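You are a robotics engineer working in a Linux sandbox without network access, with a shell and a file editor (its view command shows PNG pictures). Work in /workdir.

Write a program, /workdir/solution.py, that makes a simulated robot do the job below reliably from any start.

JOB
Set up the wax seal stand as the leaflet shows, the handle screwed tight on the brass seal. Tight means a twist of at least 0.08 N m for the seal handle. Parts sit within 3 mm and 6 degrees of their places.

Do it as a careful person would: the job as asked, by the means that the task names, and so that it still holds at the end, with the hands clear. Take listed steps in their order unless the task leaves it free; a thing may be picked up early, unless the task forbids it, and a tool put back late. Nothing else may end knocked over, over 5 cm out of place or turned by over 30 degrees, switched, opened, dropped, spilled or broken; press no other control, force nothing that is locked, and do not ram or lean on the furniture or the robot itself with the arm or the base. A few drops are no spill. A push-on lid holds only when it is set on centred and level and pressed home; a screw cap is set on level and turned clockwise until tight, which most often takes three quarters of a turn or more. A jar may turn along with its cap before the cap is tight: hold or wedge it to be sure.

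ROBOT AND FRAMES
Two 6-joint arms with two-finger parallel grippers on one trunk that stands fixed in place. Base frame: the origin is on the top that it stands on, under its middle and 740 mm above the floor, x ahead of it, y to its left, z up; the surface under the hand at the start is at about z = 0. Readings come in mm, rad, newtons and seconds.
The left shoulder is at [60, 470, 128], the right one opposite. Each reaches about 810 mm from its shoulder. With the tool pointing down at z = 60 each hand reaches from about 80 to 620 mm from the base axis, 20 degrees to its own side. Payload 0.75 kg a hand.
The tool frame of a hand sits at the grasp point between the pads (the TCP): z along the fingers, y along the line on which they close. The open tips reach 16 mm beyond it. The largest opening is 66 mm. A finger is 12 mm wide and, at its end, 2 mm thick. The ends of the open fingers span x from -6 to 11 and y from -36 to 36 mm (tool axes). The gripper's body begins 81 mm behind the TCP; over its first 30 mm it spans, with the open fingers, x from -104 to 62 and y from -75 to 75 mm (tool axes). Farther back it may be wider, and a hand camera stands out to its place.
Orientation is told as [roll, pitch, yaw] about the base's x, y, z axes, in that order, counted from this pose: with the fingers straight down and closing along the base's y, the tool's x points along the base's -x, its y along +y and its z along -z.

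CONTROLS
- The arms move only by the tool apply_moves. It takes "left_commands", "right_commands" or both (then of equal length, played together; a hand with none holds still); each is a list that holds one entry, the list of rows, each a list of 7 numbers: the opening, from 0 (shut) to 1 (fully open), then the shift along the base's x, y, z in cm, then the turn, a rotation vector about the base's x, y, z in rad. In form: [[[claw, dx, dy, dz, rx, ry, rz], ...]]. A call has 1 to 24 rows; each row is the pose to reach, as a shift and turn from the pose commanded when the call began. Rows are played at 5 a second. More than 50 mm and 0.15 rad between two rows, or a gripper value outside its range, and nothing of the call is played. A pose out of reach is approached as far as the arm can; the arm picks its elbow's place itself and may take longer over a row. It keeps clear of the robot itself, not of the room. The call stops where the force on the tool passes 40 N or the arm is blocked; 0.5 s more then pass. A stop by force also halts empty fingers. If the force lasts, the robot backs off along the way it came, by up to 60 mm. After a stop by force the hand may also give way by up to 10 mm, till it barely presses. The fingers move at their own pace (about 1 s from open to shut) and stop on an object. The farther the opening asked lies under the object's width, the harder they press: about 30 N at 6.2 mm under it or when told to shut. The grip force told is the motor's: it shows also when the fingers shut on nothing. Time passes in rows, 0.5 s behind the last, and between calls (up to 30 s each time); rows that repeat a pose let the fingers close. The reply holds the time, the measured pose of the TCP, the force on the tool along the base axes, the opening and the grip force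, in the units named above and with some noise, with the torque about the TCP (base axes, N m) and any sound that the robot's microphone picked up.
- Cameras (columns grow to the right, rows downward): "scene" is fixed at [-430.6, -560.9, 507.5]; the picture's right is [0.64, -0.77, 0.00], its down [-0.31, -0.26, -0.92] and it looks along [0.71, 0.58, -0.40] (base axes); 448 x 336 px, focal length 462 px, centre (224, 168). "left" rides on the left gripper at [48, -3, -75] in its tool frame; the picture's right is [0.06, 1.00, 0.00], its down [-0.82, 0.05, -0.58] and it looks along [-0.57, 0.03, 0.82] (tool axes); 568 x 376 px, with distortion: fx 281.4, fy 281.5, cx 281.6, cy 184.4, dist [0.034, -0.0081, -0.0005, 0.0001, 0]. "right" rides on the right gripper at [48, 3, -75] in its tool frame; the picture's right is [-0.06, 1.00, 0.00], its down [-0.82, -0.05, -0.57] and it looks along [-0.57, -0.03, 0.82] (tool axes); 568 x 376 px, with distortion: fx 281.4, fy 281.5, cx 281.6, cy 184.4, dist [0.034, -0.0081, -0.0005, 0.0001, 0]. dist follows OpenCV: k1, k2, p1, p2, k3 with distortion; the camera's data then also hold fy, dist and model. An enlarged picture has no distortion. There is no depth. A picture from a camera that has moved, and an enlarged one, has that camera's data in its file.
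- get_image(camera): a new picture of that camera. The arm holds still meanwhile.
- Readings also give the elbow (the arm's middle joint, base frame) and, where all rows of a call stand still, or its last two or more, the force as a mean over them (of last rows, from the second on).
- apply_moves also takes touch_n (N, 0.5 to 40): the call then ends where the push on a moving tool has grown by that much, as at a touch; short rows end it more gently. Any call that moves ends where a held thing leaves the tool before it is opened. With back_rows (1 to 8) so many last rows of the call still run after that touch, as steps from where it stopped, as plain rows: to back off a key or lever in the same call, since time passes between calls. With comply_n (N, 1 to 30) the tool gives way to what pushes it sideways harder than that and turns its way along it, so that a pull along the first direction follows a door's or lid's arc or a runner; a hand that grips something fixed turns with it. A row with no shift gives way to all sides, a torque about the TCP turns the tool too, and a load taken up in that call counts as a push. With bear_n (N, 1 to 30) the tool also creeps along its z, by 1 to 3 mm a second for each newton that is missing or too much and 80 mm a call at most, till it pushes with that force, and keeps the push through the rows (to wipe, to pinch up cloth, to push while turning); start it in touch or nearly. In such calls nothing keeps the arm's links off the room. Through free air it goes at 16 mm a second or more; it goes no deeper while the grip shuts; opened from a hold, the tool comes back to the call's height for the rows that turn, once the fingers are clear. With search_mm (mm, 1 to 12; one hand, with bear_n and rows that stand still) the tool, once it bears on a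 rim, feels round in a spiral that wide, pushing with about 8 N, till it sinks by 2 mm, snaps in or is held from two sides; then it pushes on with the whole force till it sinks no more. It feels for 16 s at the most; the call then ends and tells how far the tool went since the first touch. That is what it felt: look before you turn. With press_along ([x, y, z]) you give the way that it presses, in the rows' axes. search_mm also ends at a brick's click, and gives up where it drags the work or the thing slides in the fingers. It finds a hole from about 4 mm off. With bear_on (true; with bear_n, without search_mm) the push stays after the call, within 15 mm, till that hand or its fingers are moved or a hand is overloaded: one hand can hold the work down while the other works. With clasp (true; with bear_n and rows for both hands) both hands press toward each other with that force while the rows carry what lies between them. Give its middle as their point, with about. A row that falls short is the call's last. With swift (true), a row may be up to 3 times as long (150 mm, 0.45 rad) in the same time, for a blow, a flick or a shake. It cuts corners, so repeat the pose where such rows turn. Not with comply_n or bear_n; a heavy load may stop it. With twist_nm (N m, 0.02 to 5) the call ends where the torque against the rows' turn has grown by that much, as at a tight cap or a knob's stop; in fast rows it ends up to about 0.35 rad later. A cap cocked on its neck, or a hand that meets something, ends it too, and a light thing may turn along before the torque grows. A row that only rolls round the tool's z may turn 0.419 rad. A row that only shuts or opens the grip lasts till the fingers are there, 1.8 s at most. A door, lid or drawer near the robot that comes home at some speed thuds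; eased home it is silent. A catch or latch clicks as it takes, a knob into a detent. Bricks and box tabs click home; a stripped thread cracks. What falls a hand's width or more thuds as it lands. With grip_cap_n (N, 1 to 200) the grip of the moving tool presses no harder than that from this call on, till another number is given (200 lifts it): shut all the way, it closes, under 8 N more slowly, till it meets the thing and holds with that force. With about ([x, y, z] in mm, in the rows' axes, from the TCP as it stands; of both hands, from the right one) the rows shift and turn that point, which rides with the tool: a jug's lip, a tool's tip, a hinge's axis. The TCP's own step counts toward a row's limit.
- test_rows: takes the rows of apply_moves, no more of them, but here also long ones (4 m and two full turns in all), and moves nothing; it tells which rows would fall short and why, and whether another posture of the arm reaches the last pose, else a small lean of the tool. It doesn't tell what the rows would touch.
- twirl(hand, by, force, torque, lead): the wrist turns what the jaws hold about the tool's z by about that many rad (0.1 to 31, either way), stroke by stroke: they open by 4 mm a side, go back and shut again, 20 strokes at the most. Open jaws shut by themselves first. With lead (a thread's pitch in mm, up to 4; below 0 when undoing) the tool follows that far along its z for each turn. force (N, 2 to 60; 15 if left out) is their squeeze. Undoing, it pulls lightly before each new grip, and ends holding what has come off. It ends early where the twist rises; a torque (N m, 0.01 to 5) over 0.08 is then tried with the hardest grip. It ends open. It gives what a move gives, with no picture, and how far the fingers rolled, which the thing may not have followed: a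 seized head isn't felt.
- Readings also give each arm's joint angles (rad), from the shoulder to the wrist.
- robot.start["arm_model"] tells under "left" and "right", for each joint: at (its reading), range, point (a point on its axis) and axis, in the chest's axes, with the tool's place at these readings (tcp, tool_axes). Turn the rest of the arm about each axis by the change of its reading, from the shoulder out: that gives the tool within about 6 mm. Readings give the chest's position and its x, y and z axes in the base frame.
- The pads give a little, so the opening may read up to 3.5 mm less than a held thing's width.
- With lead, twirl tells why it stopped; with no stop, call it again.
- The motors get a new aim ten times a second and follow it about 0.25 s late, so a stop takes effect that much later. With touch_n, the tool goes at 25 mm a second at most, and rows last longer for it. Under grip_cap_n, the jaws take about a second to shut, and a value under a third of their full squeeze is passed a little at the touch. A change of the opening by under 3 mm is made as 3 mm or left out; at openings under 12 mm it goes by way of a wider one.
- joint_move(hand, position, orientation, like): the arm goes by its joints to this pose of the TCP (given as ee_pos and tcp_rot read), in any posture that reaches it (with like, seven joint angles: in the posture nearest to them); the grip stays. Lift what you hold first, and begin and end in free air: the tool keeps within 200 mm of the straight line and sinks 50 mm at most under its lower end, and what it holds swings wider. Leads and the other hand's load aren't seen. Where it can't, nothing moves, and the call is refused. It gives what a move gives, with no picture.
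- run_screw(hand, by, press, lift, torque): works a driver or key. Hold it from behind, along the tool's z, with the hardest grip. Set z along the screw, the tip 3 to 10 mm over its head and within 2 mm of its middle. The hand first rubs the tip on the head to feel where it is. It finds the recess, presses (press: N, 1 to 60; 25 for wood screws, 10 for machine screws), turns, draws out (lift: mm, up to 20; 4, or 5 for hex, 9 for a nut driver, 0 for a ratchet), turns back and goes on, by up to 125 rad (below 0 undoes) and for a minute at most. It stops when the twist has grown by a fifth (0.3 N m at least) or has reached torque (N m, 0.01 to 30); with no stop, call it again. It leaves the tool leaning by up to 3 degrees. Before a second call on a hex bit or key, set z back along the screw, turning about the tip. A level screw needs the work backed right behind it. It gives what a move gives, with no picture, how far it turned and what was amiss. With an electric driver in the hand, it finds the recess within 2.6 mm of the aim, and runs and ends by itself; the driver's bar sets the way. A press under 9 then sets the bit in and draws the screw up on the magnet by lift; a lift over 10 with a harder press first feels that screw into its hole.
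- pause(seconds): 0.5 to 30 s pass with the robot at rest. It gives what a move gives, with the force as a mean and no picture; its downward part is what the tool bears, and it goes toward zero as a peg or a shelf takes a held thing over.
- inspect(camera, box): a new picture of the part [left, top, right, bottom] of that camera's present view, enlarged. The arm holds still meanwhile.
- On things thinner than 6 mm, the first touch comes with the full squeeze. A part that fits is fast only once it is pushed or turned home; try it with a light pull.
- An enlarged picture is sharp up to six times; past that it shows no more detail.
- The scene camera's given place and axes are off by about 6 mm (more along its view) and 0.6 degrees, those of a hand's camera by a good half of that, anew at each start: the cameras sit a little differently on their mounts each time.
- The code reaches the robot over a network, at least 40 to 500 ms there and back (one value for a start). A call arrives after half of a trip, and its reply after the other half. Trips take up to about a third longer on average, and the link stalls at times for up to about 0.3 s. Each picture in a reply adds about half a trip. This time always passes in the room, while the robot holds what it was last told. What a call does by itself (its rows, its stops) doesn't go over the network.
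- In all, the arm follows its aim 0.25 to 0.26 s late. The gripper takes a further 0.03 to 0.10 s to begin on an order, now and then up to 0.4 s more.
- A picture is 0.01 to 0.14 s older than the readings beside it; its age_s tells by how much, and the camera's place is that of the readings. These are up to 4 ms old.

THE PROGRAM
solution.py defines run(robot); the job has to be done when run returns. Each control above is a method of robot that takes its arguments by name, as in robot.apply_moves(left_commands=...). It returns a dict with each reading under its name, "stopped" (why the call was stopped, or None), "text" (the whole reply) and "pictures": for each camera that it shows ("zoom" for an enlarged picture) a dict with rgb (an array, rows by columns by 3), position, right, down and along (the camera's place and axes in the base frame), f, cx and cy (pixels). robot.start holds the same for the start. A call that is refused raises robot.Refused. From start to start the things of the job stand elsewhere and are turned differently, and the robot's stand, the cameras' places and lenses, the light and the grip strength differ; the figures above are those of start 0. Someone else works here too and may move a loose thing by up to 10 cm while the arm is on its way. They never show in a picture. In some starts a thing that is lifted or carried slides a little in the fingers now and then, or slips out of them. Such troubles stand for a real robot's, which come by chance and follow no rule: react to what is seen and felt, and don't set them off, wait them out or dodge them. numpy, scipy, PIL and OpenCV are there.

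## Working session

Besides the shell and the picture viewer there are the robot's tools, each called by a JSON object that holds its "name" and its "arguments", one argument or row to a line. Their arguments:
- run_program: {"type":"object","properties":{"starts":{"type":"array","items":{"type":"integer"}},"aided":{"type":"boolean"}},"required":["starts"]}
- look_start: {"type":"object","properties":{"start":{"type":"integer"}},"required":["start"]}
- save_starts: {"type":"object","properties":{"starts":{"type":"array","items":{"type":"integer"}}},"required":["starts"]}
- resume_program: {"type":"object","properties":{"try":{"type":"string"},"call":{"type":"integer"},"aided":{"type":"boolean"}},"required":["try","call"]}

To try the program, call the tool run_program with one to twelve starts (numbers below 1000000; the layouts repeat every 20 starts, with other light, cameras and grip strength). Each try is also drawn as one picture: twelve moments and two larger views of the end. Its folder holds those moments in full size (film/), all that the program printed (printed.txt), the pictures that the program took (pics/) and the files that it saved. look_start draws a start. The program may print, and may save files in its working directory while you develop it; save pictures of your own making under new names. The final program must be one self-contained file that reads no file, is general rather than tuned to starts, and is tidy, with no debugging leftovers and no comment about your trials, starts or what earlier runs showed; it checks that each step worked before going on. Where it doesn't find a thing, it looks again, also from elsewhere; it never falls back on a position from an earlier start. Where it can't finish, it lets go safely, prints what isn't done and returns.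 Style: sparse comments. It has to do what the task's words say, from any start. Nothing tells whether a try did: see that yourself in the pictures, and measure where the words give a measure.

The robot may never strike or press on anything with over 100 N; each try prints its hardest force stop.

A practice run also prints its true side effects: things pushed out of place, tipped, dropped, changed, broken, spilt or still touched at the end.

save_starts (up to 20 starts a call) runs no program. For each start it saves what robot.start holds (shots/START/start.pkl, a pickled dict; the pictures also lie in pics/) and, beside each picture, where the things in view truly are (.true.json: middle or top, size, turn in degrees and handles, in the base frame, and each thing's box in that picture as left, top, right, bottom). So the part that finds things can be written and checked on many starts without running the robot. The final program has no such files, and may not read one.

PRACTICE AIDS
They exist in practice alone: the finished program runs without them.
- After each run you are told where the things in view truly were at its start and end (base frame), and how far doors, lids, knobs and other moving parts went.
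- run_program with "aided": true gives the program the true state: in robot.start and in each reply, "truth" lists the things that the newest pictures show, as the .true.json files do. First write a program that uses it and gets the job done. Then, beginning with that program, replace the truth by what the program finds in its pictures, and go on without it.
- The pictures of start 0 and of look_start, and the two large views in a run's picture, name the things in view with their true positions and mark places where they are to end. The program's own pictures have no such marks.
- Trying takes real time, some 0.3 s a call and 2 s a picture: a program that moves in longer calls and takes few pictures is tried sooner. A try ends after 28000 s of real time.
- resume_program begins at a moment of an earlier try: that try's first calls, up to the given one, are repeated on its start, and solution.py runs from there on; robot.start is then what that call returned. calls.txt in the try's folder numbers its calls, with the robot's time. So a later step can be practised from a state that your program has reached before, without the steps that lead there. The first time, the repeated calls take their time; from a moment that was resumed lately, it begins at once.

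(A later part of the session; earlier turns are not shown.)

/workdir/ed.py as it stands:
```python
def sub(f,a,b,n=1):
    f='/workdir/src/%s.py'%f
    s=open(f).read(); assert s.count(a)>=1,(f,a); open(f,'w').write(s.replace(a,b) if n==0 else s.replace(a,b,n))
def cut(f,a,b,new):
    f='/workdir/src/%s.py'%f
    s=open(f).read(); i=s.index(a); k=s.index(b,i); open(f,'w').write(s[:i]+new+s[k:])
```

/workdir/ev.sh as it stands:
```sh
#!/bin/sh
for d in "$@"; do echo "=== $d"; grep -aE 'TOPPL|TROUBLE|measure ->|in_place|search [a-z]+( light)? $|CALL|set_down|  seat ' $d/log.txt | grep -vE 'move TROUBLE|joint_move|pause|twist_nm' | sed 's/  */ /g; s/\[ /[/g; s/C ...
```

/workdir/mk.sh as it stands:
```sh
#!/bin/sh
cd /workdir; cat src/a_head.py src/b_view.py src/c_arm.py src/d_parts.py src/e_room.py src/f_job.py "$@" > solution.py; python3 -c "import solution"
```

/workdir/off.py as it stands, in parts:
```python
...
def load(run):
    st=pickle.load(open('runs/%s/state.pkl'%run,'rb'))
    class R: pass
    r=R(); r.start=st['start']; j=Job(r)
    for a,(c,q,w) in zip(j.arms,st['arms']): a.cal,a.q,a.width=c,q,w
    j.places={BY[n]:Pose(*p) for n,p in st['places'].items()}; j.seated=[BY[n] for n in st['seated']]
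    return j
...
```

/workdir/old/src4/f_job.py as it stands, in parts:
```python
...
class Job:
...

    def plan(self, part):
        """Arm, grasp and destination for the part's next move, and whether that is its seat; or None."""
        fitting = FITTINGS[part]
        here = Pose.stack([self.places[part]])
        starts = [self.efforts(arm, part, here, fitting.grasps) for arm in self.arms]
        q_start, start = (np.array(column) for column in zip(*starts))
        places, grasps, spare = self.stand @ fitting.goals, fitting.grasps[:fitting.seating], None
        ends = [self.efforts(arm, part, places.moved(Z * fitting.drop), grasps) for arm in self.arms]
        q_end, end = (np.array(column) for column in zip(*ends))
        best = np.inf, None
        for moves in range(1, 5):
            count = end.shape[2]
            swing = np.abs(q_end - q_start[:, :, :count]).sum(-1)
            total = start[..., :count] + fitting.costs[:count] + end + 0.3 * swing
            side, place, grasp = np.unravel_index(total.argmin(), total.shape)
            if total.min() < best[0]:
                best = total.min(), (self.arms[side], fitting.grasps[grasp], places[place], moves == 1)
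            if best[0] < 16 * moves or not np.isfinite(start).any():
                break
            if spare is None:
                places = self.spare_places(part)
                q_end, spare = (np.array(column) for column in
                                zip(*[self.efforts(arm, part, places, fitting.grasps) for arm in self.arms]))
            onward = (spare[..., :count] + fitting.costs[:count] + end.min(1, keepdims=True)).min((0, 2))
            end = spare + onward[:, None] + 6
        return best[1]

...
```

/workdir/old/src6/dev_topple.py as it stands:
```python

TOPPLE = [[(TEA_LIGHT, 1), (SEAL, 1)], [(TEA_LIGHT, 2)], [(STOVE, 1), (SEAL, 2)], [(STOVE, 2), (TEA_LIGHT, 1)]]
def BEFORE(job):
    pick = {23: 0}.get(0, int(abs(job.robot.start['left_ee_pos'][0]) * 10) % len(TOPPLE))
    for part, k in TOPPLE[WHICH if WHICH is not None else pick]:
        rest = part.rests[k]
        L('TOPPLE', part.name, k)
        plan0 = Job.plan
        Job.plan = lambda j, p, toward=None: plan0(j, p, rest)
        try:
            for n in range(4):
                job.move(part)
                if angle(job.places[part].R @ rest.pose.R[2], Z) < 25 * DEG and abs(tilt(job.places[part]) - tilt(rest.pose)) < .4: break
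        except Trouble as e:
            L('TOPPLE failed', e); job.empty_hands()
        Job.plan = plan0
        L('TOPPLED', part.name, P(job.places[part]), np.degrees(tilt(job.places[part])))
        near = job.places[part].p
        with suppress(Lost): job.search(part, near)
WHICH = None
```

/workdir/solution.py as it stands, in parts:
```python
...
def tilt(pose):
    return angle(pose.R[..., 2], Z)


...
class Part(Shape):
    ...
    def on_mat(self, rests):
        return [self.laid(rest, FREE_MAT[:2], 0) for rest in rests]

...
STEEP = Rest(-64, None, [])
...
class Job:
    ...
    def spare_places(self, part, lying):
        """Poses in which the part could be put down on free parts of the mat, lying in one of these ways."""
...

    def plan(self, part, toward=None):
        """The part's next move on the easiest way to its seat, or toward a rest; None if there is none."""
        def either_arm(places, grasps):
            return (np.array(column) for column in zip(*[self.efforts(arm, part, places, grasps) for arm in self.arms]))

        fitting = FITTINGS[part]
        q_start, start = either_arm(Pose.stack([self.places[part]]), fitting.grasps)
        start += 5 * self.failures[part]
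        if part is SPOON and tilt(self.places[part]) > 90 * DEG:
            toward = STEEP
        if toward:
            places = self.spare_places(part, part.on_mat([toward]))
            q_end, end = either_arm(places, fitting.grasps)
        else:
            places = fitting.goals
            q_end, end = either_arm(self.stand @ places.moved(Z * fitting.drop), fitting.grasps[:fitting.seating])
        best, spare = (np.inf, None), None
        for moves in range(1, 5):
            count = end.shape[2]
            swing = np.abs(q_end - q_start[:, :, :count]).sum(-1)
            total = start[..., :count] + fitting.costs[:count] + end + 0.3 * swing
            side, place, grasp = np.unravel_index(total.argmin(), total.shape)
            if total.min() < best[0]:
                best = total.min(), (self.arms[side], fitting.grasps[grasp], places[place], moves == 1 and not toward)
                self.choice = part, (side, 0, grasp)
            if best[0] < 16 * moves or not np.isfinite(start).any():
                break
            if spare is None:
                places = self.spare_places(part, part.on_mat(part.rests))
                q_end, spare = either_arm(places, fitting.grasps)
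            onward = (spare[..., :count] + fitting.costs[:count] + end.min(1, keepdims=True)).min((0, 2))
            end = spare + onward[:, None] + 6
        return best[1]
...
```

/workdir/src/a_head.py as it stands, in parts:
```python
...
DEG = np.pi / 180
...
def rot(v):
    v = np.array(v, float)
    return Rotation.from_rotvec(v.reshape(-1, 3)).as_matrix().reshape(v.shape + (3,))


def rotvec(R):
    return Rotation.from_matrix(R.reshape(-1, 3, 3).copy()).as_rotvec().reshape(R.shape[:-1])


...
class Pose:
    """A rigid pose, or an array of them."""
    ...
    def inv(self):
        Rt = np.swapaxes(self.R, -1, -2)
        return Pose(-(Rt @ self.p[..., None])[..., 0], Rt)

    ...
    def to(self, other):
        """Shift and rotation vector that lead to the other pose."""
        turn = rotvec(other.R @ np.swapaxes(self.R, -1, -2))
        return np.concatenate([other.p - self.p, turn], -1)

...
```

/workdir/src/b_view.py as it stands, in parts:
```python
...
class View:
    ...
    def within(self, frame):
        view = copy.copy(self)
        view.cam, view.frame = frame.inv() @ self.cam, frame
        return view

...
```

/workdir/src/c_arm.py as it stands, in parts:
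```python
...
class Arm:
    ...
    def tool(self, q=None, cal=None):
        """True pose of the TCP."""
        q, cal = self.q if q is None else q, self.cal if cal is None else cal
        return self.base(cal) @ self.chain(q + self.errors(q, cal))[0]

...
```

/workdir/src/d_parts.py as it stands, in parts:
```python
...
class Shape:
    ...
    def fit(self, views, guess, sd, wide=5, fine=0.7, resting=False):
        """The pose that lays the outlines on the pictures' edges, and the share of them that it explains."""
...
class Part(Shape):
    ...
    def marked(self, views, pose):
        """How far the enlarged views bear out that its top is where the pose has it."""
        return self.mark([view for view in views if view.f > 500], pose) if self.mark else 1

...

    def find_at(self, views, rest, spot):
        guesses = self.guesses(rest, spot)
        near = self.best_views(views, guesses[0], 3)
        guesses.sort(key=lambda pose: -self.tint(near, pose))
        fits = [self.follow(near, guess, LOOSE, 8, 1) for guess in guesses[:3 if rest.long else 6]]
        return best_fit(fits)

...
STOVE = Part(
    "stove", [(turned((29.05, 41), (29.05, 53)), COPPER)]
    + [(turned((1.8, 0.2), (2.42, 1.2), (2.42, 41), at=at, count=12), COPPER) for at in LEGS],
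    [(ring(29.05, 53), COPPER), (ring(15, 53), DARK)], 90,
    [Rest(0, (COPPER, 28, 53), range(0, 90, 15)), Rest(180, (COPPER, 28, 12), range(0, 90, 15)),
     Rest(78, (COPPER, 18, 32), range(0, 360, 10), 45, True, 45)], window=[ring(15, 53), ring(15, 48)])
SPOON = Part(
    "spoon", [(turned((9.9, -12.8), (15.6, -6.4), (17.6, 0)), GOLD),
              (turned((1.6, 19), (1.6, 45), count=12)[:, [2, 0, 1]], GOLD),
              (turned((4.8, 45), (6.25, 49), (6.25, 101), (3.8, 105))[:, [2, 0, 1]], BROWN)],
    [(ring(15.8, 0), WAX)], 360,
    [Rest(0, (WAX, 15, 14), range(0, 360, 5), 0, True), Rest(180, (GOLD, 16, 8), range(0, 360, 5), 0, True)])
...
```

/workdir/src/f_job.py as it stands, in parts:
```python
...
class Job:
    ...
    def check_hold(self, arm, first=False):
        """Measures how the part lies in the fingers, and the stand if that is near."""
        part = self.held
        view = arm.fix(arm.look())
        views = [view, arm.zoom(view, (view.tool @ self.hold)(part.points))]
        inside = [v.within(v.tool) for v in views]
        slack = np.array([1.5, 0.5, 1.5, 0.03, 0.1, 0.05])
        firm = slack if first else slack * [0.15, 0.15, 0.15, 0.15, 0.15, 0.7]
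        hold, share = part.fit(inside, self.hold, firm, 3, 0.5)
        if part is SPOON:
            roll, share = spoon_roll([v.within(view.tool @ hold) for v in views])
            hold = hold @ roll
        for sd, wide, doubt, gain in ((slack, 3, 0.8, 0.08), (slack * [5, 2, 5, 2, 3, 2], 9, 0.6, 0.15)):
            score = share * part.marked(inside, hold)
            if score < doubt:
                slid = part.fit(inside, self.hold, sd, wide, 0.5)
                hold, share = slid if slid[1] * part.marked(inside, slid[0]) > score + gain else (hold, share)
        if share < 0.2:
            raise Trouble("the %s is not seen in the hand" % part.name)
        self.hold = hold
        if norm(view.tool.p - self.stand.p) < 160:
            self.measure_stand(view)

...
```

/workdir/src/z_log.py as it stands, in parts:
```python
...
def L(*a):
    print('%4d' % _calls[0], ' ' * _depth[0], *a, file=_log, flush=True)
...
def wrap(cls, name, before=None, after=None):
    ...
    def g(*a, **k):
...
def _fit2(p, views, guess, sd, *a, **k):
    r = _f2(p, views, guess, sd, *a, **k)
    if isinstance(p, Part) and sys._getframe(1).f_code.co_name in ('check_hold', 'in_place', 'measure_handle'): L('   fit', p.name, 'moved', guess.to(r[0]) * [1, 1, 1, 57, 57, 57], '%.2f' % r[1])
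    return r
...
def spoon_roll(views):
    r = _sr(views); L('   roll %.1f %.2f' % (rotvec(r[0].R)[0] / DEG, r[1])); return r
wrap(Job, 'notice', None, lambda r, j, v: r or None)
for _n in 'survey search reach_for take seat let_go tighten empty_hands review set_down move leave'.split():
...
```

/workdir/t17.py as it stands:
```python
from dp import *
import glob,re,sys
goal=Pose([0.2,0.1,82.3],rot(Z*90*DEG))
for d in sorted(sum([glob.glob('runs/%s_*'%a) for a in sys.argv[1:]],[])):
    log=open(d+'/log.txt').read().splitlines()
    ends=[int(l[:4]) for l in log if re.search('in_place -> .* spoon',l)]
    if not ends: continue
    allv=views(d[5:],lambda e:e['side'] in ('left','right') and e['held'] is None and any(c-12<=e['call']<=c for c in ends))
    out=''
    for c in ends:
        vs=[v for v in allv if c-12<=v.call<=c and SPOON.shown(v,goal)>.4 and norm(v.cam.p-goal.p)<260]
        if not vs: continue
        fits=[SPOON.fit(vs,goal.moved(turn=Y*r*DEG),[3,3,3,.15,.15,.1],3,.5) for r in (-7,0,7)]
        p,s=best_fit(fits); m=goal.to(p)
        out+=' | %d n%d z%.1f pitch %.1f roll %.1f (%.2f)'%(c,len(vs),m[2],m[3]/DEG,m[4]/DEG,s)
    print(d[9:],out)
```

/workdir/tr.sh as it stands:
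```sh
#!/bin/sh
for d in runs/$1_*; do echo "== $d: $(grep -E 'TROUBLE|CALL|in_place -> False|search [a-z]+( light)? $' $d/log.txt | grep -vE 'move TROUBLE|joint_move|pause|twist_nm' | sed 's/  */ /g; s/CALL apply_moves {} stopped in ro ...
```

```bash
cd /workdir && cat > t25.py <<'E'
import pickle,numpy as np
r=pickle.load(open('v/multi0.pkl','rb'))+pickle.load(open('v/multi1.pkl','rb'))
f=lambda d:' '.join('%.0f'%x for x in d*[1,1,1,57,57,57])
for x in sorted(r,key=lambda x:(x['run'],x['c'])):
    if not x['multi']: continue
    b=max(x['multi'],key=lambda m:m[3]*m[4]); sb=b[3]*b[4]
    cur=x['s1'] if x['s1']>x['s0']+.08 else x['s0']
    if sb>cur+.09 or x['wide'][1]>cur+.15:
        print(x['run'].replace('_start','/'),x['c'],x['name'][:4],'*'*x['first'],'%.2f %.2f'%(x['s0'],x['s1']),'W %.2f'%x['wide'][1],f(x['wide'][0]),'| M %.2f'%sb,f(b[2]),b[:2])
E
python3 t25.py
```

```text
027/60 52 tea   0.35 0.42 W 0.42 0 0 -2 -2 -3 -3 | M 0.57 -0 -0 1 0 -2 -1 (8, -8)
027/60 72 tea   0.36 0.44 W 0.37 -0 0 -2 -4 -6 -3 | M 0.57 -0 0 1 0 -2 -1 (4, 0)
027/60 92 tea   0.45 0.47 W 0.40 -0 0 -0 -3 -6 -2 | M 0.58 -0 -0 1 1 0 1 (4, 8)
027/60 275 hand * 0.39 0.39 W 0.74 -5 -0 14 0 -2 -0 | M 0.77 -6 -0 16 0 -5 -0 (8, -16)
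027/60 322 hand  0.58 0.64 W 0.64 2 0 -1 0 4 -0 | M 0.67 0 -0 1 0 1 -0 (0, -8)
027/65 81 tea   0.52 0.53 W 0.66 -3 1 3 -2 -2 -1 | M 0.68 -7 -0 0 0 -26 0 (4, -16)
027/65 346 hand * 0.25 0.25 W 0.54 1 0 9 0 0 1 | M 0.54 1 0 9 0 0 0 (8, 0)
027/65 350 hand  0.30 0.29 W 0.28 9 1 11 -3 16 3 | M 0.50 0 -0 10 1 1 -0 (8, 0)
027/65 354 hand  0.31 0.33 W 0.23 7 1 8 -4 12 2 | M 0.50 0 -0 10 1 1 0 (12, 0)
027/65 372 hand  0.23 0.27 W 0.36 1 -0 9 0 5 1 | M 0.51 2 1 5 -0 2 -0 (8, 0)
027/75 54 tea   0.43 0.40 W 0.39 1 0 -2 -2 -1 -3 | M 0.55 0 0 1 -0 1 0 (4, 8)
027/79 50 tea   0.44 0.41 W 0.43 1 -0 -2 3 2 3 | M 0.54 -1 0 3 1 0 2 (4, 0)
029/13 175 tea   0.53 0.53 W 0.68 -2 -0 12 0 6 -0 | M 0.70 -2 -0 12 0 6 -0 (8, 0)
029/13 399 seal  0.48 0.47 W 0.44 0 0 1 -0 2 -1 | M 0.61 1 0 6 1 14 0 (8, 0)
029/13 470 hand * 0.41 0.41 W 0.26 -15 -1 9 -1 -12 -1 | M 0.54 10 1 15 -1 15 -2 (4, 16)
029/16 308 tea  * 0.59 0.59 W 0.61 -1 1 3 2 0 1 | M 0.68 -0 0 -0 1 -1 0 (-3, -16)
029/4 105 tea   0.48 0.45 W 0.65 -0 -0 2 -0 4 0 | M 0.64 -0 0 2 -0 4 1 (0, 0)
029/4 227 tea  * 0.48 0.48 W 0.39 -2 0 6 0 -15 -3 | M 0.64 -1 0 1 -0 0 -1 (-3, 8)
029/4 257 tea  * 0.50 0.50 W 0.52 3 1 -5 -0 7 1 | M 0.59 -0 0 -0 -0 2 1 (-3, -8)
029/4 262 tea   0.60 0.63 W 0.71 -2 -0 8 -0 5 -0 | M 0.71 -1 -0 6 -0 5 0 (0, 0)
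030/91 83 tea  * 0.51 0.51 W 0.63 -2 0 12 -0 5 -1 | M 0.63 -2 0 10 0 5 -1 (4, 0)
030/91 172 tea   0.47 0.47 W 0.58 -1 -0 9 -0 8 0 | M 0.59 -1 -0 9 -0 8 0 (4, 0)
030/91 419 seal  0.45 0.46 W 0.52 1 0 1 -1 10 -1 | M 0.59 1 1 7 1 17 1 (8, 16)
030/94 52 tea   0.42 0.41 W 0.42 -12 0 10 1 -10 -1 | M 0.63 -3 0 0 1 2 0 (0, 8)
030/94 349 tea   0.38 0.39 W 0.52 -7 -1 25 0 11 -1 | M 0.53 -5 -0 18 0 10 -1 (8, 0)
030/94 407 tea   0.41 0.54 W 0.64 2 0 1 -3 -1 1 | M 0.65 2 0 1 -2 -1 1 (4, 16)
031/103 51 tea   0.05 0.07 W 0.67 4 -0 1 0 -3 -2 | M 0.64 -2 0 6 1 -18 1 (12, -16)
031/107 69 tea   0.40 0.36 W 0.54 -4 -0 3 0 -20 0 | M 0.55 -3 -0 3 -0 -16 -1 (4, -8)
031/111 112 tea   0.20 0.34 W 0.38 5 3 -12 -8 7 1 | M 0.49 -5 -0 1 0 -19 0 (0, -8)
031/111 136 tea   0.25 0.23 W 0.43 -6 -1 1 1 -15 1 | M 0.45 -6 0 1 -0 -16 0 (0, -16)
031/80 52 tea   0.39 0.40 W 0.42 1 -0 -2 2 -0 -2 | M 0.54 -0 0 1 0 -1 -0 (4, 0)
031/80 71 tea   0.33 0.42 W 0.41 1 0 -3 1 2 2 | M 0.55 0 0 1 2 2 0 (4, -8)
032/110 183 spoo * 0.18 0.44 W 0.53 4 -1 2 0 -0 1 | M 0.64 1 -0 14 0 8 0 (8, 8)
032/110 188 spoo  0.27 0.56 W 0.76 2 1 13 2 9 -0 | M 0.77 2 1 12 1 9 -0 (0, 16)
032/113 275 hand  0.53 0.52 W 0.32 -12 1 15 -1 -5 -4 | M 0.68 9 0 14 -0 14 0 (8, 16)
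032/113 306 hand  0.30 0.31 W 0.38 9 -1 12 1 16 -1 | M 0.47 2 -1 8 1 2 -0 (8, 0)
032/113 310 hand  0.30 0.31 W 0.33 5 -1 13 1 12 0 | M 0.47 1 0 8 -1 1 0 (8, 0)
032/113 330 hand  0.30 0.32 W 0.37 3 1 12 -5 10 3 | M 0.43 -2 -0 10 0 -1 -0 (12, 0)
032/113 350 hand  0.28 0.28 W 0.37 4 -1 9 1 7 -1 | M 0.48 -1 -0 8 0 -2 0 (8, 0)
032/113 370 hand  0.32 0.31 W 0.35 4 -1 9 1 6 -0 | M 0.51 -1 -0 6 0 -2 0 (8, 0)
032/113 390 hand  0.40 0.39 W 0.51 -1 -0 7 -0 -0 0 | M 0.51 -0 -0 6 -0 -1 0 (8, 0)
032/115 53 tea   0.46 0.42 W 0.39 0 0 -2 -4 -5 -1 | M 0.58 -0 -0 1 1 -0 -0 (4, 0)
032/116 53 tea   0.46 0.47 W 0.47 -0 -0 -2 1 -16 0 | M 0.57 -0 -0 2 0 -2 -0 (4, 0)
032/119 66 tea   0.56 0.62 W 0.62 -0 -1 -1 1 -4 1 | M 0.66 -3 -0 -1 -0 -16 0 (4, -16)
032/68 62 tea   0.25 0.16 W 0.64 -3 -0 2 -0 2 -1 | M 0.64 -3 -0 2 -0 2 -0 (-3, -8)
```

```bash
cd /workdir && python3 - <<'E'
from ed import *
sub('b_view','view.cam, view.frame = frame.inv() @ self.cam, frame','view.cam, view.frame = frame.inv() @ self.cam, self.frame @ frame')
sub('d_parts','''    def find_at(self''','''    def gripped(self, views, guess, fresh):
        """Its pose between the fingers, in views within the tool. It takes a clearly better fit to show a slide."""
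        def score(fit):
            return fit[1] * self.marked(views, fit[0])

        if self is STOVE:
            guess = guess @ stove_turn([view.within(guess) for view in views])
        slack = np.array([1.5, 0.5, 1.5, 0.03, 0.1, 0.05])
        hold, share = self.fit(views, guess, slack if fresh else slack * ([0.15] * 5 + [0.7]), 3, 0.5)
        if self is SPOON:
            roll, share = spoon_roll([view.within(hold) for view in views])
            hold = hold @ roll
        slides = [(Pose(Z * down, rot(Y * turn * DEG)) @ guess, slack * [2, 1, 2, 1, 1, 1], 4)
                  for down in (-3, 0, 4, 8, 12) for turn in range(-16, 17, 8)]
        slides.append((guess, slack * [5, 2, 5, 2, 3, 2], 9))
        for starts, doubt, gain in (([(guess, slack, 3)], 0.8, 0.08), (slides, 0.62, 0.12)):
            so_far = score((hold, share))
            if so_far < doubt:
                slid = max((self.fit(views, *start, 0.5) for start in starts), key=score)
                hold, share = slid if score(slid) > so_far + gain else (hold, share)
        return hold, share

    def find_at(self''')
cut('f_job','        inside = [v.within(v.tool)','        if share < 0.2:','''        hold, share = part.gripped([v.within(view.tool) for v in views], self.hold, first)
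''')
sub('z_log',"('check_hold', 'in_place', 'measure_handle')","('in_place', 'measure_handle')")
sub('z_log',"wrap(Job, 'notice'","""wrap(Part, 'gripped', None, lambda r, p, v, g, f: '%s%s %s %.2f' % (p.name, '*' * f, g.to(r[0]) * [1, 1, 1, 57, 57, 57], r[1]))
_st = stove_turn
def stove_turn(views):
    r = _st(views)
    if abs(rotvec(r.R)[2]) > .01: L('   STOVE TURN %.0f' % (rotvec(r.R)[2] / DEG))
    return r
wrap(Job, 'notice'""")
E
grep -n "def check_hold" -A14 src/f_job.py; cat src/dev_topple.py; ./mk.sh src/z_log.py
```

```text
365:    def check_hold(self, arm, first=False):
366-        """Measures how the part lies in the fingers, and the stand if that is near."""
367-        part = self.held
368-        view = arm.fix(arm.look())
369-        views = [view, arm.zoom(view, (view.tool @ self.hold)(part.points))]
370-        hold, share = part.gripped([v.within(view.tool) for v in views], self.hold, first)
371-        if share < 0.2:
372-            raise Trouble("the %s is not seen in the hand" % part.name)
373-        self.hold = hold
374-        if norm(view.tool.p - self.stand.p) < 160:
375-            self.measure_stand(view)
376-
377-    def measure_stand(self, view):
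378-        """Checks whether the stand has slid on the mat."""
379-        covering = [(part, self.places[part]) for part in self.seated] + [(self.held, view.tool @ self.hold)]

TOPPLE = [[(TEA_LIGHT, 1)], [(TEA_LIGHT, 2)], [(TEA_LIGHT, 1)], [(TEA_LIGHT, 1), (SEAL, 1)]]
def BEFORE(job):
    job.survey()
    pick = {23: 0}.get(0, int(abs(job.robot.start['left_ee_pos'][0]) * 10) % len(TOPPLE))
    for part, k in TOPPLE[WHICH if WHICH is not None else pick]:
        rest = part.rests[k]
        L('TOPPLE', part.name, k)
        plan0 = Job.plan
        Job.plan = lambda j, p, toward=None: plan0(j, p, rest)
        try:
            for n in range(4):
                job.move(part)
                if angle(job.places[part].R @ rest.pose.R[2], Z) < 25 * DEG and abs(tilt(job.places[part]) - tilt(rest.pose)) < .4: break
        except Trouble as e:
            L('TOPPLE failed', e); job.empty_hands()
        Job.plan = plan0
        L('TOPPLED', part.name, P(job.places[part]), np.degrees(tilt(job.places[part])))
        near = job.places[part].p
        with suppress(Lost): job.search(part, near)
WHICH = None
```

```bash
cd /workdir && python3 - <<'E'
from ed import *
sub('f_job','''    def plan(self, part, toward=None):
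        """The part's next move on the easiest way to its seat, or toward a rest; None if there is none."""''','''    def plan(self, part):
        """The next move on the part's easiest way to its seat (arm, grasp, place, whether it is the last), or None."""''')
sub('f_job','''        if part is SPOON and tilt(self.places[part]) > 90 * DEG:
            toward = STEEP
        if toward:
            places = self.spare_places(part, part.on_mat([toward]))''','''        overturned = part is SPOON and tilt(self.places[part]) > 90 * DEG
        if overturned:
            places = self.spare_places(part, part.on_mat([STEEP]))''')
sub('f_job','''                best = total.min(), (self.arms[side], fitting.grasps[grasp], places[place], moves == 1 and not toward)
''','''                last = moves == 1 and not overturned
                best = total.min(), (self.arms[side], fitting.grasps[grasp], places[place], last)
''')
E
./mk.sh && awk 'length>120' solution.py; ./mk.sh src/z_log.py
```

```text
(no output)
```

{"name": "run_program", "arguments": {
  "starts": [113,119,121,122,123,124,125,126,127,128,129,130]
}}

```text
start 113: the program ran to its end; ended at 1154 s after 729 calls; force stops 0; side effects: none; picture: runs/033_start113/film.png
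truly, at the start (base frame, mm): tea light middle [402.0, 180.0, 15.0], turned -71.0 degrees; wax stove middle [304.0, -147.0, 35.0], turned 41.0 degrees; melting spoon middle [241.0, 246.0, 15.0], turned 87.0 degrees; seal handle middle [193.0, -151.0, 16.0], turned -126.0 degrees; marble stand middle [295.0, 25.0, 47.0], turned -90.0 degrees; wax seal board middle [315.0, 25.0, 10.0], turned -90.0 degrees; wax seal stand leaflet middle [604.0, -33.0, 133.0], turned -90.0 degrees; jute twine middle [630.0, -405.0, 37.0], turned 90.0 degrees
truly, at the end (base frame, mm): tea light middle [295.0, 25.0, 30.0], turned -109.0 degrees; wax stove middle [295.0, 24.0, 50.0], turned 90.0 degrees; melting spoon middle [295.0, 68.0, 80.0], turned -90.0 degrees; brass seal middle [295.0, -43.0, 36.0], turned -2.0 degrees; seal handle middle [295.0, -43.0, 75.0], turned 152.0 degrees; jute twine middle [630.0, -405.0, 37.0], turned 90.0 degrees; envelope pack middle [620.0, 515.0, 10.0], turned -83.0 degrees; marble stand middle [295.0, 25.0, 47.0], turned -90.0 degrees; wax seal board middle [315.0, 25.0, 10.0], turned -90.0 degrees

start 119: the program ran to its end; ended at 843 s after 540 calls; force stops 0; side effects: none; picture: runs/033_start119/film.png
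truly, at the start (base frame, mm): tea light middle [374.0, 1.0, 15.0], turned 173.0 degrees; wax stove middle [272.0, -212.0, 35.0], turned -146.0 degrees; melting spoon middle [215.0, 223.0, 15.0], turned 165.0 degrees; brass seal middle [147.0, -163.0, 21.0], turned 148.0 degrees; seal handle middle [366.0, -271.0, 20.0], turned -166.0 degrees; marble stand middle [245.0, -25.0, 47.0], turned -90.0 degrees; wax seal board middle [265.0, -25.0, 10.0], turned -90.0 degrees; wax seal stand leaflet middle [553.0, -113.0, 133.0], turned -91.0 degrees; jute twine middle [580.0, -455.0, 37.0], turned 90.0 degrees
truly, at the end (base frame, mm): tea light middle [245.0, -25.0, 30.0], turned 173.0 degrees; wax stove middle [245.0, -25.0, 50.0], turned 180.0 degrees; melting spoon middle [246.0, 18.0, 80.0], turned -90.0 degrees; brass seal middle [245.0, -93.0, 36.0], turned 178.0 degrees; seal handle middle [245.0, -93.0, 75.0], turned 20.0 degrees; jute twine middle [580.0, -455.0, 37.0], turned 90.0 degrees; envelope pack middle [570.0, 465.0, 10.0], turned -83.0 degrees; wax seal stand leaflet middle [553.0, -113.0, 133.0], turned -91.0 degrees; marble stand middle [245.0, -25.0, 47.0], turned -90.0 degrees; wax seal board middle [265.0, -25.0, 10.0], turned -90.0 degrees

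start 121: the program ran to its end; ended at 668 s after 474 calls; force stops 0; side effects: none; picture: runs/033_start121/film.png
truly, at the start (base frame, mm): tea light middle [334.0, 185.0, 15.0], turned -46.0 degrees; wax stove middle [357.0, 35.0, 35.0], turned -45.0 degrees; melting spoon middle [170.0, 222.0, 14.0], turned 7.0 degrees; seal handle middle [227.0, -133.0, 20.0], turned -179.0 degrees; wax seal stand leaflet middle [526.0, -28.0, 133.0], turned -89.0 degrees; marble stand middle [245.0, 25.0, 47.0], turned -90.0 degrees; wax seal board middle [265.0, 25.0, 10.0], turned -90.0 degrees; jute twine middle [580.0, -405.0, 37.0], turned 90.0 degrees; envelope pack middle [570.0, 515.0, 10.0], turned -83.0 degrees
truly, at the end (base frame, mm): tea light middle [245.0, 25.0, 30.0], turned -52.0 degrees; wax stove middle [245.0, 25.0, 50.0], turned -90.0 degrees; melting spoon middle [246.0, 69.0, 80.0], turned -90.0 degrees; brass seal middle [245.0, -43.0, 36.0], turned 178.0 degrees; seal handle middle [245.0, -43.0, 75.0], turned 108.0 degrees; jute twine middle [580.0, -405.0, 37.0], turned 90.0 degrees; marble stand middle [245.0, 25.0, 47.0], turned -90.0 degrees; wax seal board middle [265.0, 25.0, 10.0], turned -90.0 degrees; wax seal stand leaflet middle [526.0, -28.0, 133.0], turned -89.0 degrees

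start 122: the program ran to its end; ended at 836 s after 454 calls; force stops 0; side effects: none; picture: runs/033_start122/film.png
truly, at the start (base frame, mm): tea light middle [306.0, 90.0, 15.0], turned 148.0 degrees; wax stove middle [301.0, -110.0, 35.0], turned 121.0 degrees; melting spoon middle [155.0, 246.0, 15.0], turned 25.0 degrees; brass seal middle [107.0, -220.0, 21.0], turned 28.0 degrees; seal handle middle [276.0, -206.0, 20.0], turned 94.0 degrees; wax seal stand leaflet middle [484.0, 8.0, 133.0], turned -94.0 degrees; marble stand middle [195.0, 25.0, 47.0], turned -90.0 degrees; wax seal board middle [215.0, 25.0, 10.0], turned -90.0 degrees; jute twine middle [530.0, -405.0, 37.0], turned 90.0 degrees
truly, at the end (base frame, mm): tea light middle [194.0, 25.0, 30.0], turned 148.0 degrees; wax stove middle [195.0, 25.0, 50.0], turned 180.0 degrees; melting spoon middle [196.0, 68.0, 80.0], turned -90.0 degrees; brass seal middle [195.0, -43.0, 36.0], turned -2.0 degrees; seal handle middle [195.0, -43.0, 75.0], turned 6.0 degrees; jute twine middle [530.0, -405.0, 37.0], turned 90.0 degrees; marble stand middle [195.0, 25.0, 47.0], turned -90.0 degrees; wax seal board middle [215.0, 25.0, 10.0], turned -90.0 degrees; wax seal stand leaflet middle [484.0, 8.0, 133.0], turned -94.0 degrees

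start 123: the program ran to its end; ended at 694 s after 478 calls; force stops 0; side effects: none; picture: runs/033_start123/film.png
truly, at the start (base frame, mm): tea light middle [290.0, 8.0, 15.0], turned -75.0 degrees; wax stove middle [281.0, -138.0, 35.0], turned 162.0 degrees; melting spoon middle [241.0, 254.0, 15.0], turned 14.0 degrees; brass seal middle [125.0, -185.0, 21.0], turned -173.0 degrees; seal handle middle [300.0, -233.0, 17.0], turned -90.0 degrees; wax seal stand leaflet middle [480.0, 91.0, 133.0], turned -86.0 degrees; marble stand middle [195.0, 25.0, 47.0], turned -90.0 degrees; wax seal board middle [215.0, 25.0, 10.0], turned -90.0 degrees; jute twine middle [530.0, -405.0, 37.0], turned 90.0 degrees
truly, at the end (base frame, mm): tea light middle [195.0, 25.0, 30.0], turned -76.0 degrees; wax stove middle [195.0, 25.0, 50.0], turned -180.0 degrees; melting spoon middle [194.0, 69.0, 80.0], turned -90.0 degrees; brass seal middle [195.0, -43.0, 36.0], turned 178.0 degrees; seal handle middle [195.0, -43.0, 75.0], turned -139.0 degrees; jute twine middle [530.0, -405.0, 37.0], turned 90.0 degrees; envelope pack middle [520.0, 515.0, 10.0], turned -83.0 degrees; wax seal stand leaflet middle [480.0, 91.0, 133.0], turned -86.0 degrees; marble stand middle [195.0, 25.0, 47.0], turned -90.0 degrees

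start 124: the program ran to its end; ended at 727 s after 440 calls; force stops 0; side effects: none; picture: runs/033_start124/film.png
truly, at the start (base frame, mm): tea light middle [256.0, 159.0, 15.0], turned -71.0 degrees; wax stove middle [357.0, -197.0, 35.0], turned 124.0 degrees; melting spoon middle [140.0, 169.0, 12.0], turned -74.0 degrees; brass seal middle [151.0, -242.0, 21.0], turned 65.0 degrees; marble stand middle [245.0, -25.0, 47.0], turned -90.0 degrees; wax seal board middle [265.0, -25.0, 10.0], turned -90.0 degrees; wax seal stand leaflet middle [524.0, 42.0, 133.0], turned -87.0 degrees; jute twine middle [580.0, -455.0, 37.0], turned 90.0 degrees
truly, at the end (base frame, mm): tea light middle [245.0, -25.0, 30.0], turned -79.0 degrees; wax stove middle [245.0, -25.0, 50.0], turned -180.0 degrees; melting spoon middle [245.0, 19.0, 80.0], turned -90.0 degrees; brass seal middle [245.0, -93.0, 36.0], turned 88.0 degrees; seal handle middle [245.0, -93.0, 75.0], turned 135.0 degrees; jute twine middle [580.0, -455.0, 37.0], turned 90.0 degrees; wax seal stand leaflet middle [524.0, 42.0, 133.0], turned -87.0 degrees; marble stand middle [245.0, -25.0, 47.0], turned -90.0 degrees; wax seal board middle [265.0, -25.0, 10.0], turned -90.0 degrees

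start 125: the program ran to its end; ended at 713 s after 440 calls; force stops 0; side effects: none; picture: runs/033_start125/film.png
truly, at the start (base frame, mm): tea light middle [327.0, 71.0, 15.0], turned 165.0 degrees; wax stove middle [359.0, -58.0, 35.0], turned 161.0 degrees; melting spoon middle [198.0, 142.0, 15.0], turned 180.0 degrees; brass seal middle [232.0, -211.0, 21.0], turned -25.0 degrees; seal handle middle [285.0, -343.0, 17.0], turned -84.0 degrees; marble stand middle [245.0, -75.0, 47.0], turned -90.0 degrees; wax seal board middle [265.0, -75.0, 10.0], turned -90.0 degrees; wax seal stand leaflet middle [541.0, -165.0, 133.0], turned -97.0 degrees; jute twine middle [580.0, -505.0, 37.0], turned 90.0 degrees
truly, at the end (base frame, mm): tea light middle [244.0, -74.0, 30.0], turned 167.0 degrees; wax stove middle [245.0, -75.0, 50.0], turned -180.0 degrees; melting spoon middle [245.0, -31.0, 80.0], turned -90.0 degrees; brass seal middle [244.0, -142.0, 36.0], turned -2.0 degrees; seal handle middle [244.0, -142.0, 75.0], turned 11.0 degrees; envelope pack middle [570.0, 415.0, 10.0], turned -83.0 degrees; jute twine middle [580.0, -505.0, 37.0], turned 90.0 degrees; wax seal stand leaflet middle [541.0, -165.0, 133.0], turned -97.0 degrees; marble stand middle [244.0, -74.0, 47.0], turned -90.0 degrees; wax seal board middle [265.0, -75.0, 10.0], turned -90.0 degrees

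start 126: the program ran to its end; ended at 654 s after 468 calls; force stops 0; side effects: none; picture: runs/033_start126/film.png
truly, at the start (base frame, mm): tea light middle [344.0, 138.0, 15.0], turned 166.0 degrees; wax stove middle [367.0, 25.0, 35.0], turned -9.0 degrees; melting spoon middle [265.0, 290.0, 11.0], turned 161.0 degrees; brass seal middle [152.0, 124.0, 21.0], turned 175.0 degrees; seal handle middle [176.0, -10.0, 20.0], turned 67.0 degrees; wax seal stand leaflet middle [521.0, -5.0, 133.0], turned -92.0 degrees; marble stand middle [245.0, 25.0, 47.0], turned -90.0 degrees; wax seal board middle [265.0, 25.0, 10.0], turned -90.0 degrees; envelope pack middle [570.0, 515.0, 10.0], turned -83.0 degrees
truly, at the end (base frame, mm): tea light middle [245.0, 24.0, 30.0], turned 166.0 degrees; wax stove middle [245.0, 25.0, 50.0], turned 0.0 degrees; melting spoon middle [245.0, 69.0, 80.0], turned -91.0 degrees; brass seal middle [245.0, -43.0, 36.0], turned 178.0 degrees; seal handle middle [245.0, -43.0, 75.0], turned -19.0 degrees; jute twine middle [580.0, -405.0, 37.0], turned 90.0 degrees; marble stand middle [245.0, 25.0, 47.0], turned -90.0 degrees; wax seal board middle [265.0, 25.0, 10.0], turned -90.0 degrees

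start 127: the program ran to its end; ended at 675 s after 415 calls; force stops 0; side effects: none; picture: runs/033_start127/film.png
truly, at the start (base frame, mm): tea light middle [265.0, 135.0, 15.0], turned 14.0 degrees; wax stove middle [310.0, 57.0, 35.0], turned 27.0 degrees; melting spoon middle [106.0, 125.0, 15.0], turned -86.0 degrees; brass seal middle [124.0, -55.0, 21.0], turned 166.0 degrees; seal handle middle [105.0, -250.0, 19.0], turned 7.0 degrees; wax seal stand leaflet middle [505.0, 73.0, 133.0], turned -91.0 degrees; marble stand middle [195.0, -25.0, 47.0], turned -90.0 degrees; wax seal board middle [215.0, -25.0, 10.0], turned -90.0 degrees; jute twine middle [530.0, -455.0, 37.0], turned 90.0 degrees; envelope pack middle [520.0, 465.0, 10.0], turned -83.0 degrees
truly, at the end (base frame, mm): tea light middle [195.0, -25.0, 30.0], turned -25.0 degrees; wax stove middle [195.0, -25.0, 50.0], turned 0.0 degrees; melting spoon middle [195.0, 19.0, 80.0], turned -90.0 degrees; brass seal middle [195.0, -93.0, 36.0], turned 90.0 degrees; seal handle middle [113.0, -364.0, 12.0], turned -96.0 degrees; jute twine middle [530.0, -455.0, 37.0], turned 90.0 degrees; envelope pack middle [520.0, 465.0, 10.0], turned -83.0 degrees; wax seal stand leaflet middle [505.0, 73.0, 133.0], turned -91.0 degrees; marble stand middle [195.0, -25.0, 47.0], turned -90.0 degrees; wax seal board middle [215.0, -25.0, 10.0], turned -90.0 degrees
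EXC Lost('no way was found to take the handle')
['the handle is not in its place', 'the handle is not screwed tight']

start 128: the program ran to its end; ended at 861 s after 542 calls; force stops 0; side effects: none; picture: runs/033_start128/film.png
truly, at the start (base frame, mm): tea light middle [211.0, 230.0, 15.0], turned -34.0 degrees; wax stove middle [295.0, 29.0, 35.0], turned -71.0 degrees; melting spoon middle [121.0, 265.0, 14.0], turned -84.0 degrees; brass seal middle [124.0, -45.0, 21.0], turned 139.0 degrees; seal handle middle [130.0, -195.0, 20.0], turned -64.0 degrees; wax seal stand leaflet middle [481.0, 107.0, 133.0], turned -82.0 degrees; marble stand middle [195.0, 25.0, 47.0], turned -90.0 degrees; wax seal board middle [215.0, 25.0, 10.0], turned -90.0 degrees; jute twine middle [530.0, -405.0, 37.0], turned 90.0 degrees
truly, at the end (base frame, mm): tea light middle [195.0, 24.0, 30.0], turned -37.0 degrees; wax stove middle [195.0, 24.0, 50.0], turned -90.0 degrees; melting spoon middle [195.0, 68.0, 80.0], turned -90.0 degrees; brass seal middle [195.0, -44.0, 36.0], turned 178.0 degrees; seal handle middle [195.0, -44.0, 75.0], turned 176.0 degrees; jute twine middle [530.0, -405.0, 37.0], turned 90.0 degrees; envelope pack middle [520.0, 515.0, 10.0], turned -83.0 degrees; wax seal stand leaflet middle [481.0, 107.0, 133.0], turned -82.0 degrees; marble stand middle [195.0, 24.0, 47.0], turned -90.0 degrees; wax seal board middle [215.0, 25.0, 10.0], turned -90.0 degrees

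start 129: the program ran to its end; ended at 761 s after 473 calls; force stops 0; side effects: none; picture: runs/033_start129/film.png
truly, at the start (base frame, mm): tea light middle [290.0, 191.0, 15.0], turned 78.0 degrees; wax stove middle [331.0, -54.0, 35.0], turned -1.0 degrees; melting spoon middle [170.0, 168.0, 15.0], turned -77.0 degrees; brass seal middle [192.0, -243.0, 21.0], turned 115.0 degrees; seal handle middle [264.0, -268.0, 20.0], turned 0.0 degrees; wax seal stand leaflet middle [499.0, 14.0, 133.0], turned -85.0 degrees; marble stand middle [195.0, -25.0, 47.0], turned -90.0 degrees; wax seal board middle [215.0, -25.0, 10.0], turned -90.0 degrees; jute twine middle [530.0, -455.0, 37.0], turned 90.0 degrees
truly, at the end (base frame, mm): tea light middle [195.0, -25.0, 30.0], turned 40.0 degrees; wax stove middle [195.0, -25.0, 50.0], turned -1.0 degrees; melting spoon middle [195.0, 19.0, 80.0], turned -90.0 degrees; brass seal middle [195.0, -93.0, 36.0], turned 178.0 degrees; seal handle middle [195.0, -93.0, 75.0], turned 26.0 degrees; jute twine middle [530.0, -455.0, 37.0], turned 90.0 degrees

start 130: the program ran to its end; ended at 779 s after 526 calls; force stops 0; side effects: none; picture: runs/033_start130/film.png
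truly, at the start (base frame, mm): tea light middle [233.0, 233.0, 15.0], turned -117.0 degrees; wax stove middle [299.0, -62.0, 35.0], turned 71.0 degrees; melting spoon middle [77.0, 245.0, 12.0], turned 38.0 degrees; brass seal middle [271.0, -232.0, 21.0], turned -155.0 degrees; seal handle middle [96.0, -65.0, 18.0], turned 66.0 degrees; wax seal stand leaflet middle [469.0, 151.0, 133.0], turned -93.0 degrees; marble stand middle [195.0, 25.0, 47.0], turned -90.0 degrees; wax seal board middle [215.0, 25.0, 10.0], turned -90.0 degrees; jute twine middle [530.0, -405.0, 37.0], turned 90.0 degrees; envelope pack middle [520.0, 515.0, 10.0], turned -83.0 degrees
truly, at the end (base frame, mm): tea light middle [195.0, 25.0, 30.0], turned -117.0 degrees; wax stove middle [195.0, 24.0, 50.0], turned 90.0 degrees; melting spoon middle [196.0, 68.0, 80.0], turned -90.0 degrees; brass seal middle [195.0, -43.0, 36.0], turned 178.0 degrees; seal handle middle [195.0, -43.0, 75.0], turned 119.0 degrees; jute twine middle [530.0, -405.0, 37.0], turned 90.0 degrees; wax seal stand leaflet middle [469.0, 151.0, 133.0], turned -93.0 degrees; envelope pack middle [520.0, 515.0, 10.0], turned -83.0 degrees; marble stand middle [195.0, 25.0, 47.0], turned -90.0 degrees; wax seal board middle [215.0, 25.0, 10.0], turned -90.0 degrees
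```

```bash
cd /workdir; ./tr.sh 033; python3 t17.py 033; grep -l "STOVE TURN" runs/033*/log.txt; ./ev.sh runs/033_start127
```

```text
== runs/033_start113:  178 (right hand): the held thing left the tool; the commanded pose is now | 178 seat TROUBLE a move was stopped: stopped in row 5 (right hand): the he| 186 search seal | 245 (right hand): the held thing left the tool; the commanded pose is now | 245 set_down TROUBLE a move was stopped: stopped in row 5 (right hand): th| 253 search seal | 299 reach_for TROUBLE no way was found to take the seal|
== runs/033_start119:  81 search stove |
== runs/033_start121: 
== runs/033_start122: 
== runs/033_start123: 
== runs/033_start124: 
== runs/033_start125: 
== runs/033_start126: 
== runs/033_start127:  237 (right hand): the held thing left the tool; the commanded pose is now | 237 take TROUBLE a move was stopped: stopped in row 3 (right hand): the he| 251 search handle | 298 reach_for TROUBLE no way was found to take the handle| 354 reach_for TROUBLE no way was found to take the handle| 410 reach_for TROUBLE no way was found to take the handle|
== runs/033_start128: 
== runs/033_start129: 
== runs/033_start130:  135 (left hand): the held thing left the tool; the commanded pose is now t| 135 seat TROUBLE a move was stopped: stopped in row 5 (left hand): the hel| 141 search spoon |
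start113  | 159 n2 z0.4 pitch 0.2 roll -0.0 (0.84) | 186 n2 z0.2 pitch 0.3 roll -0.0 (0.79) | 253 n2 z0.3 pitch 0.3 roll 0.1 (0.78) | 307 n2 z0.4 pitch 0.3 roll -0.1 (0.76) | 715 n2 z0.3 pitch 0.4 roll -0.1 (0.76)
start119  | 192 n2 z0.5 pitch 0.6 roll -2.5 (0.85) | 526 n2 z0.3 pitch 0.2 roll -2.1 (0.82)
start121  | 170 n2 z0.2 pitch 0.3 roll -1.3 (0.82) | 459 n2 z0.1 pitch 0.3 roll -1.0 (0.80)
start122  | 147 n2 z0.1 pitch 0.1 roll -1.6 (0.81) | 439 n2 z0.7 pitch 0.2 roll -1.2 (0.81)
start123  | 200 n2 z0.1 pitch -0.1 roll 2.5 (0.83) | 464 n2 z0.8 pitch 0.1 roll 2.0 (0.77)
start124  | 163 n2 z-0.3 pitch -0.3 roll -0.4 (0.86) | 426 n2 z0.5 pitch 0.2 roll -0.7 (0.78)
start125  | 166 n2 z-0.5 pitch -0.2 roll 3.1 (0.83) | 426 n2 z0.6 pitch 0.2 roll 2.4 (0.78)
start126  | 165 n2 z0.2 pitch 0.3 roll -2.2 (0.86) | 454 n2 z0.2 pitch 0.2 roll -1.1 (0.79)
start127  | 140 n2 z0.1 pitch 0.6 roll -1.8 (0.85) | 246 n2 z0.6 pitch 0.3 roll -1.6 (0.81) | 306 n2 z0.3 pitch 0.2 roll -1.0 (0.81) | 362 n2 z0.5 pitch 0.3 roll -1.6 (0.81)
start128  | 187 n2 z-0.7 pitch -0.8 roll 1.7 (0.85) | 528 n2 z0.6 pitch 0.2 roll 1.3 (0.75)
start129  | 181 n2 z0.3 pitch 0.6 roll 0.0 (0.85) | 459 n2 z0.3 pitch 0.3 roll -0.1 (0.79)
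start130  | 181 n2 z0.4 pitch 0.0 roll -0.8 (0.80) | 511 n2 z0.3 pitch 0.3 roll -0.9 (0.80)
runs/033_start119/log.txt
runs/033_start121/log.txt
=== runs/033_start127
36 tea light [70.52 159.75 7.91] 0 0.63|45 seat left |65 OK tea light|73 stove [115.19 82.09 7.91] 0 0.79|82 seat left |103 OK stove|111 spoon [-85.86 106.91 21.78] 4 0.80|120 seat left |140 OK spoon|148 seal [-70.81 -29.78 8.05] 0 0.86|157 seat right |218 OK seal|226 handle [-58.47 -211.33 15.87] 86 0.72|237 (right hand): the held thing left the tool; the commanded pose is now the measured one|237 take TROUBLE a move was stopped: stopped in row 3 (right hand): the held thing left th|246 OK spoon|251 OK seal|251 search handle |268 handle [-110.84 -319.66 7.82] 84 0.76|274 handle [-110.91 -319.72 8.03] 84 0.75|280 handle [-110.85 -319.81 7.95] 84 0.76|286 handle [-110.9 -319.92 7.94] 84 0.76|292 handle [-110.93 -319.71 8.08] 84 0.73|298 handle [-110.96 -319.89 7.95] 84 0.75|298 reach_for TROUBLE no way was found to take the handle|306 OK spoon|311 OK seal|318 handle [-110.91 -319.84 7.93] 84 0.75|324 handle [-110.88 -319.94 7.82] 84 0.73|330 handle [-110.89 -319.8 7.77] 84 0.73|336 handle [-110.71 -319.85 7.61] 84 0.74|342 handle [-110.72 -319.94 7.57] 84 0.77|348 handle [-110.78 -319.91 7.66] 84 0.76|354 handle [-110.84 -319.8 7.81] 84 0.75|354 reach_for TROUBLE no way was found to take the handle|362 OK spoon|367 OK seal|374 handle [-110.94 -320.03 7.87] 84 0.74|380 handle [-110.83 -319.88 7.74] 84 0.76|386 handle [-110.83 -320.04 7.63] 84 0.76|392 handle [-110.46 -320.41 7.88] 84 0.70|398 handle [-110.8 -319.93 7.6 ] 84 0.76|404 handle [-110.77 -320.01 7.63] 84 0.76|410 handle [-110.63 -319.95 7.72] 84 0.69|410 reach_for TROUBLE no way was found to take the handle|
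```

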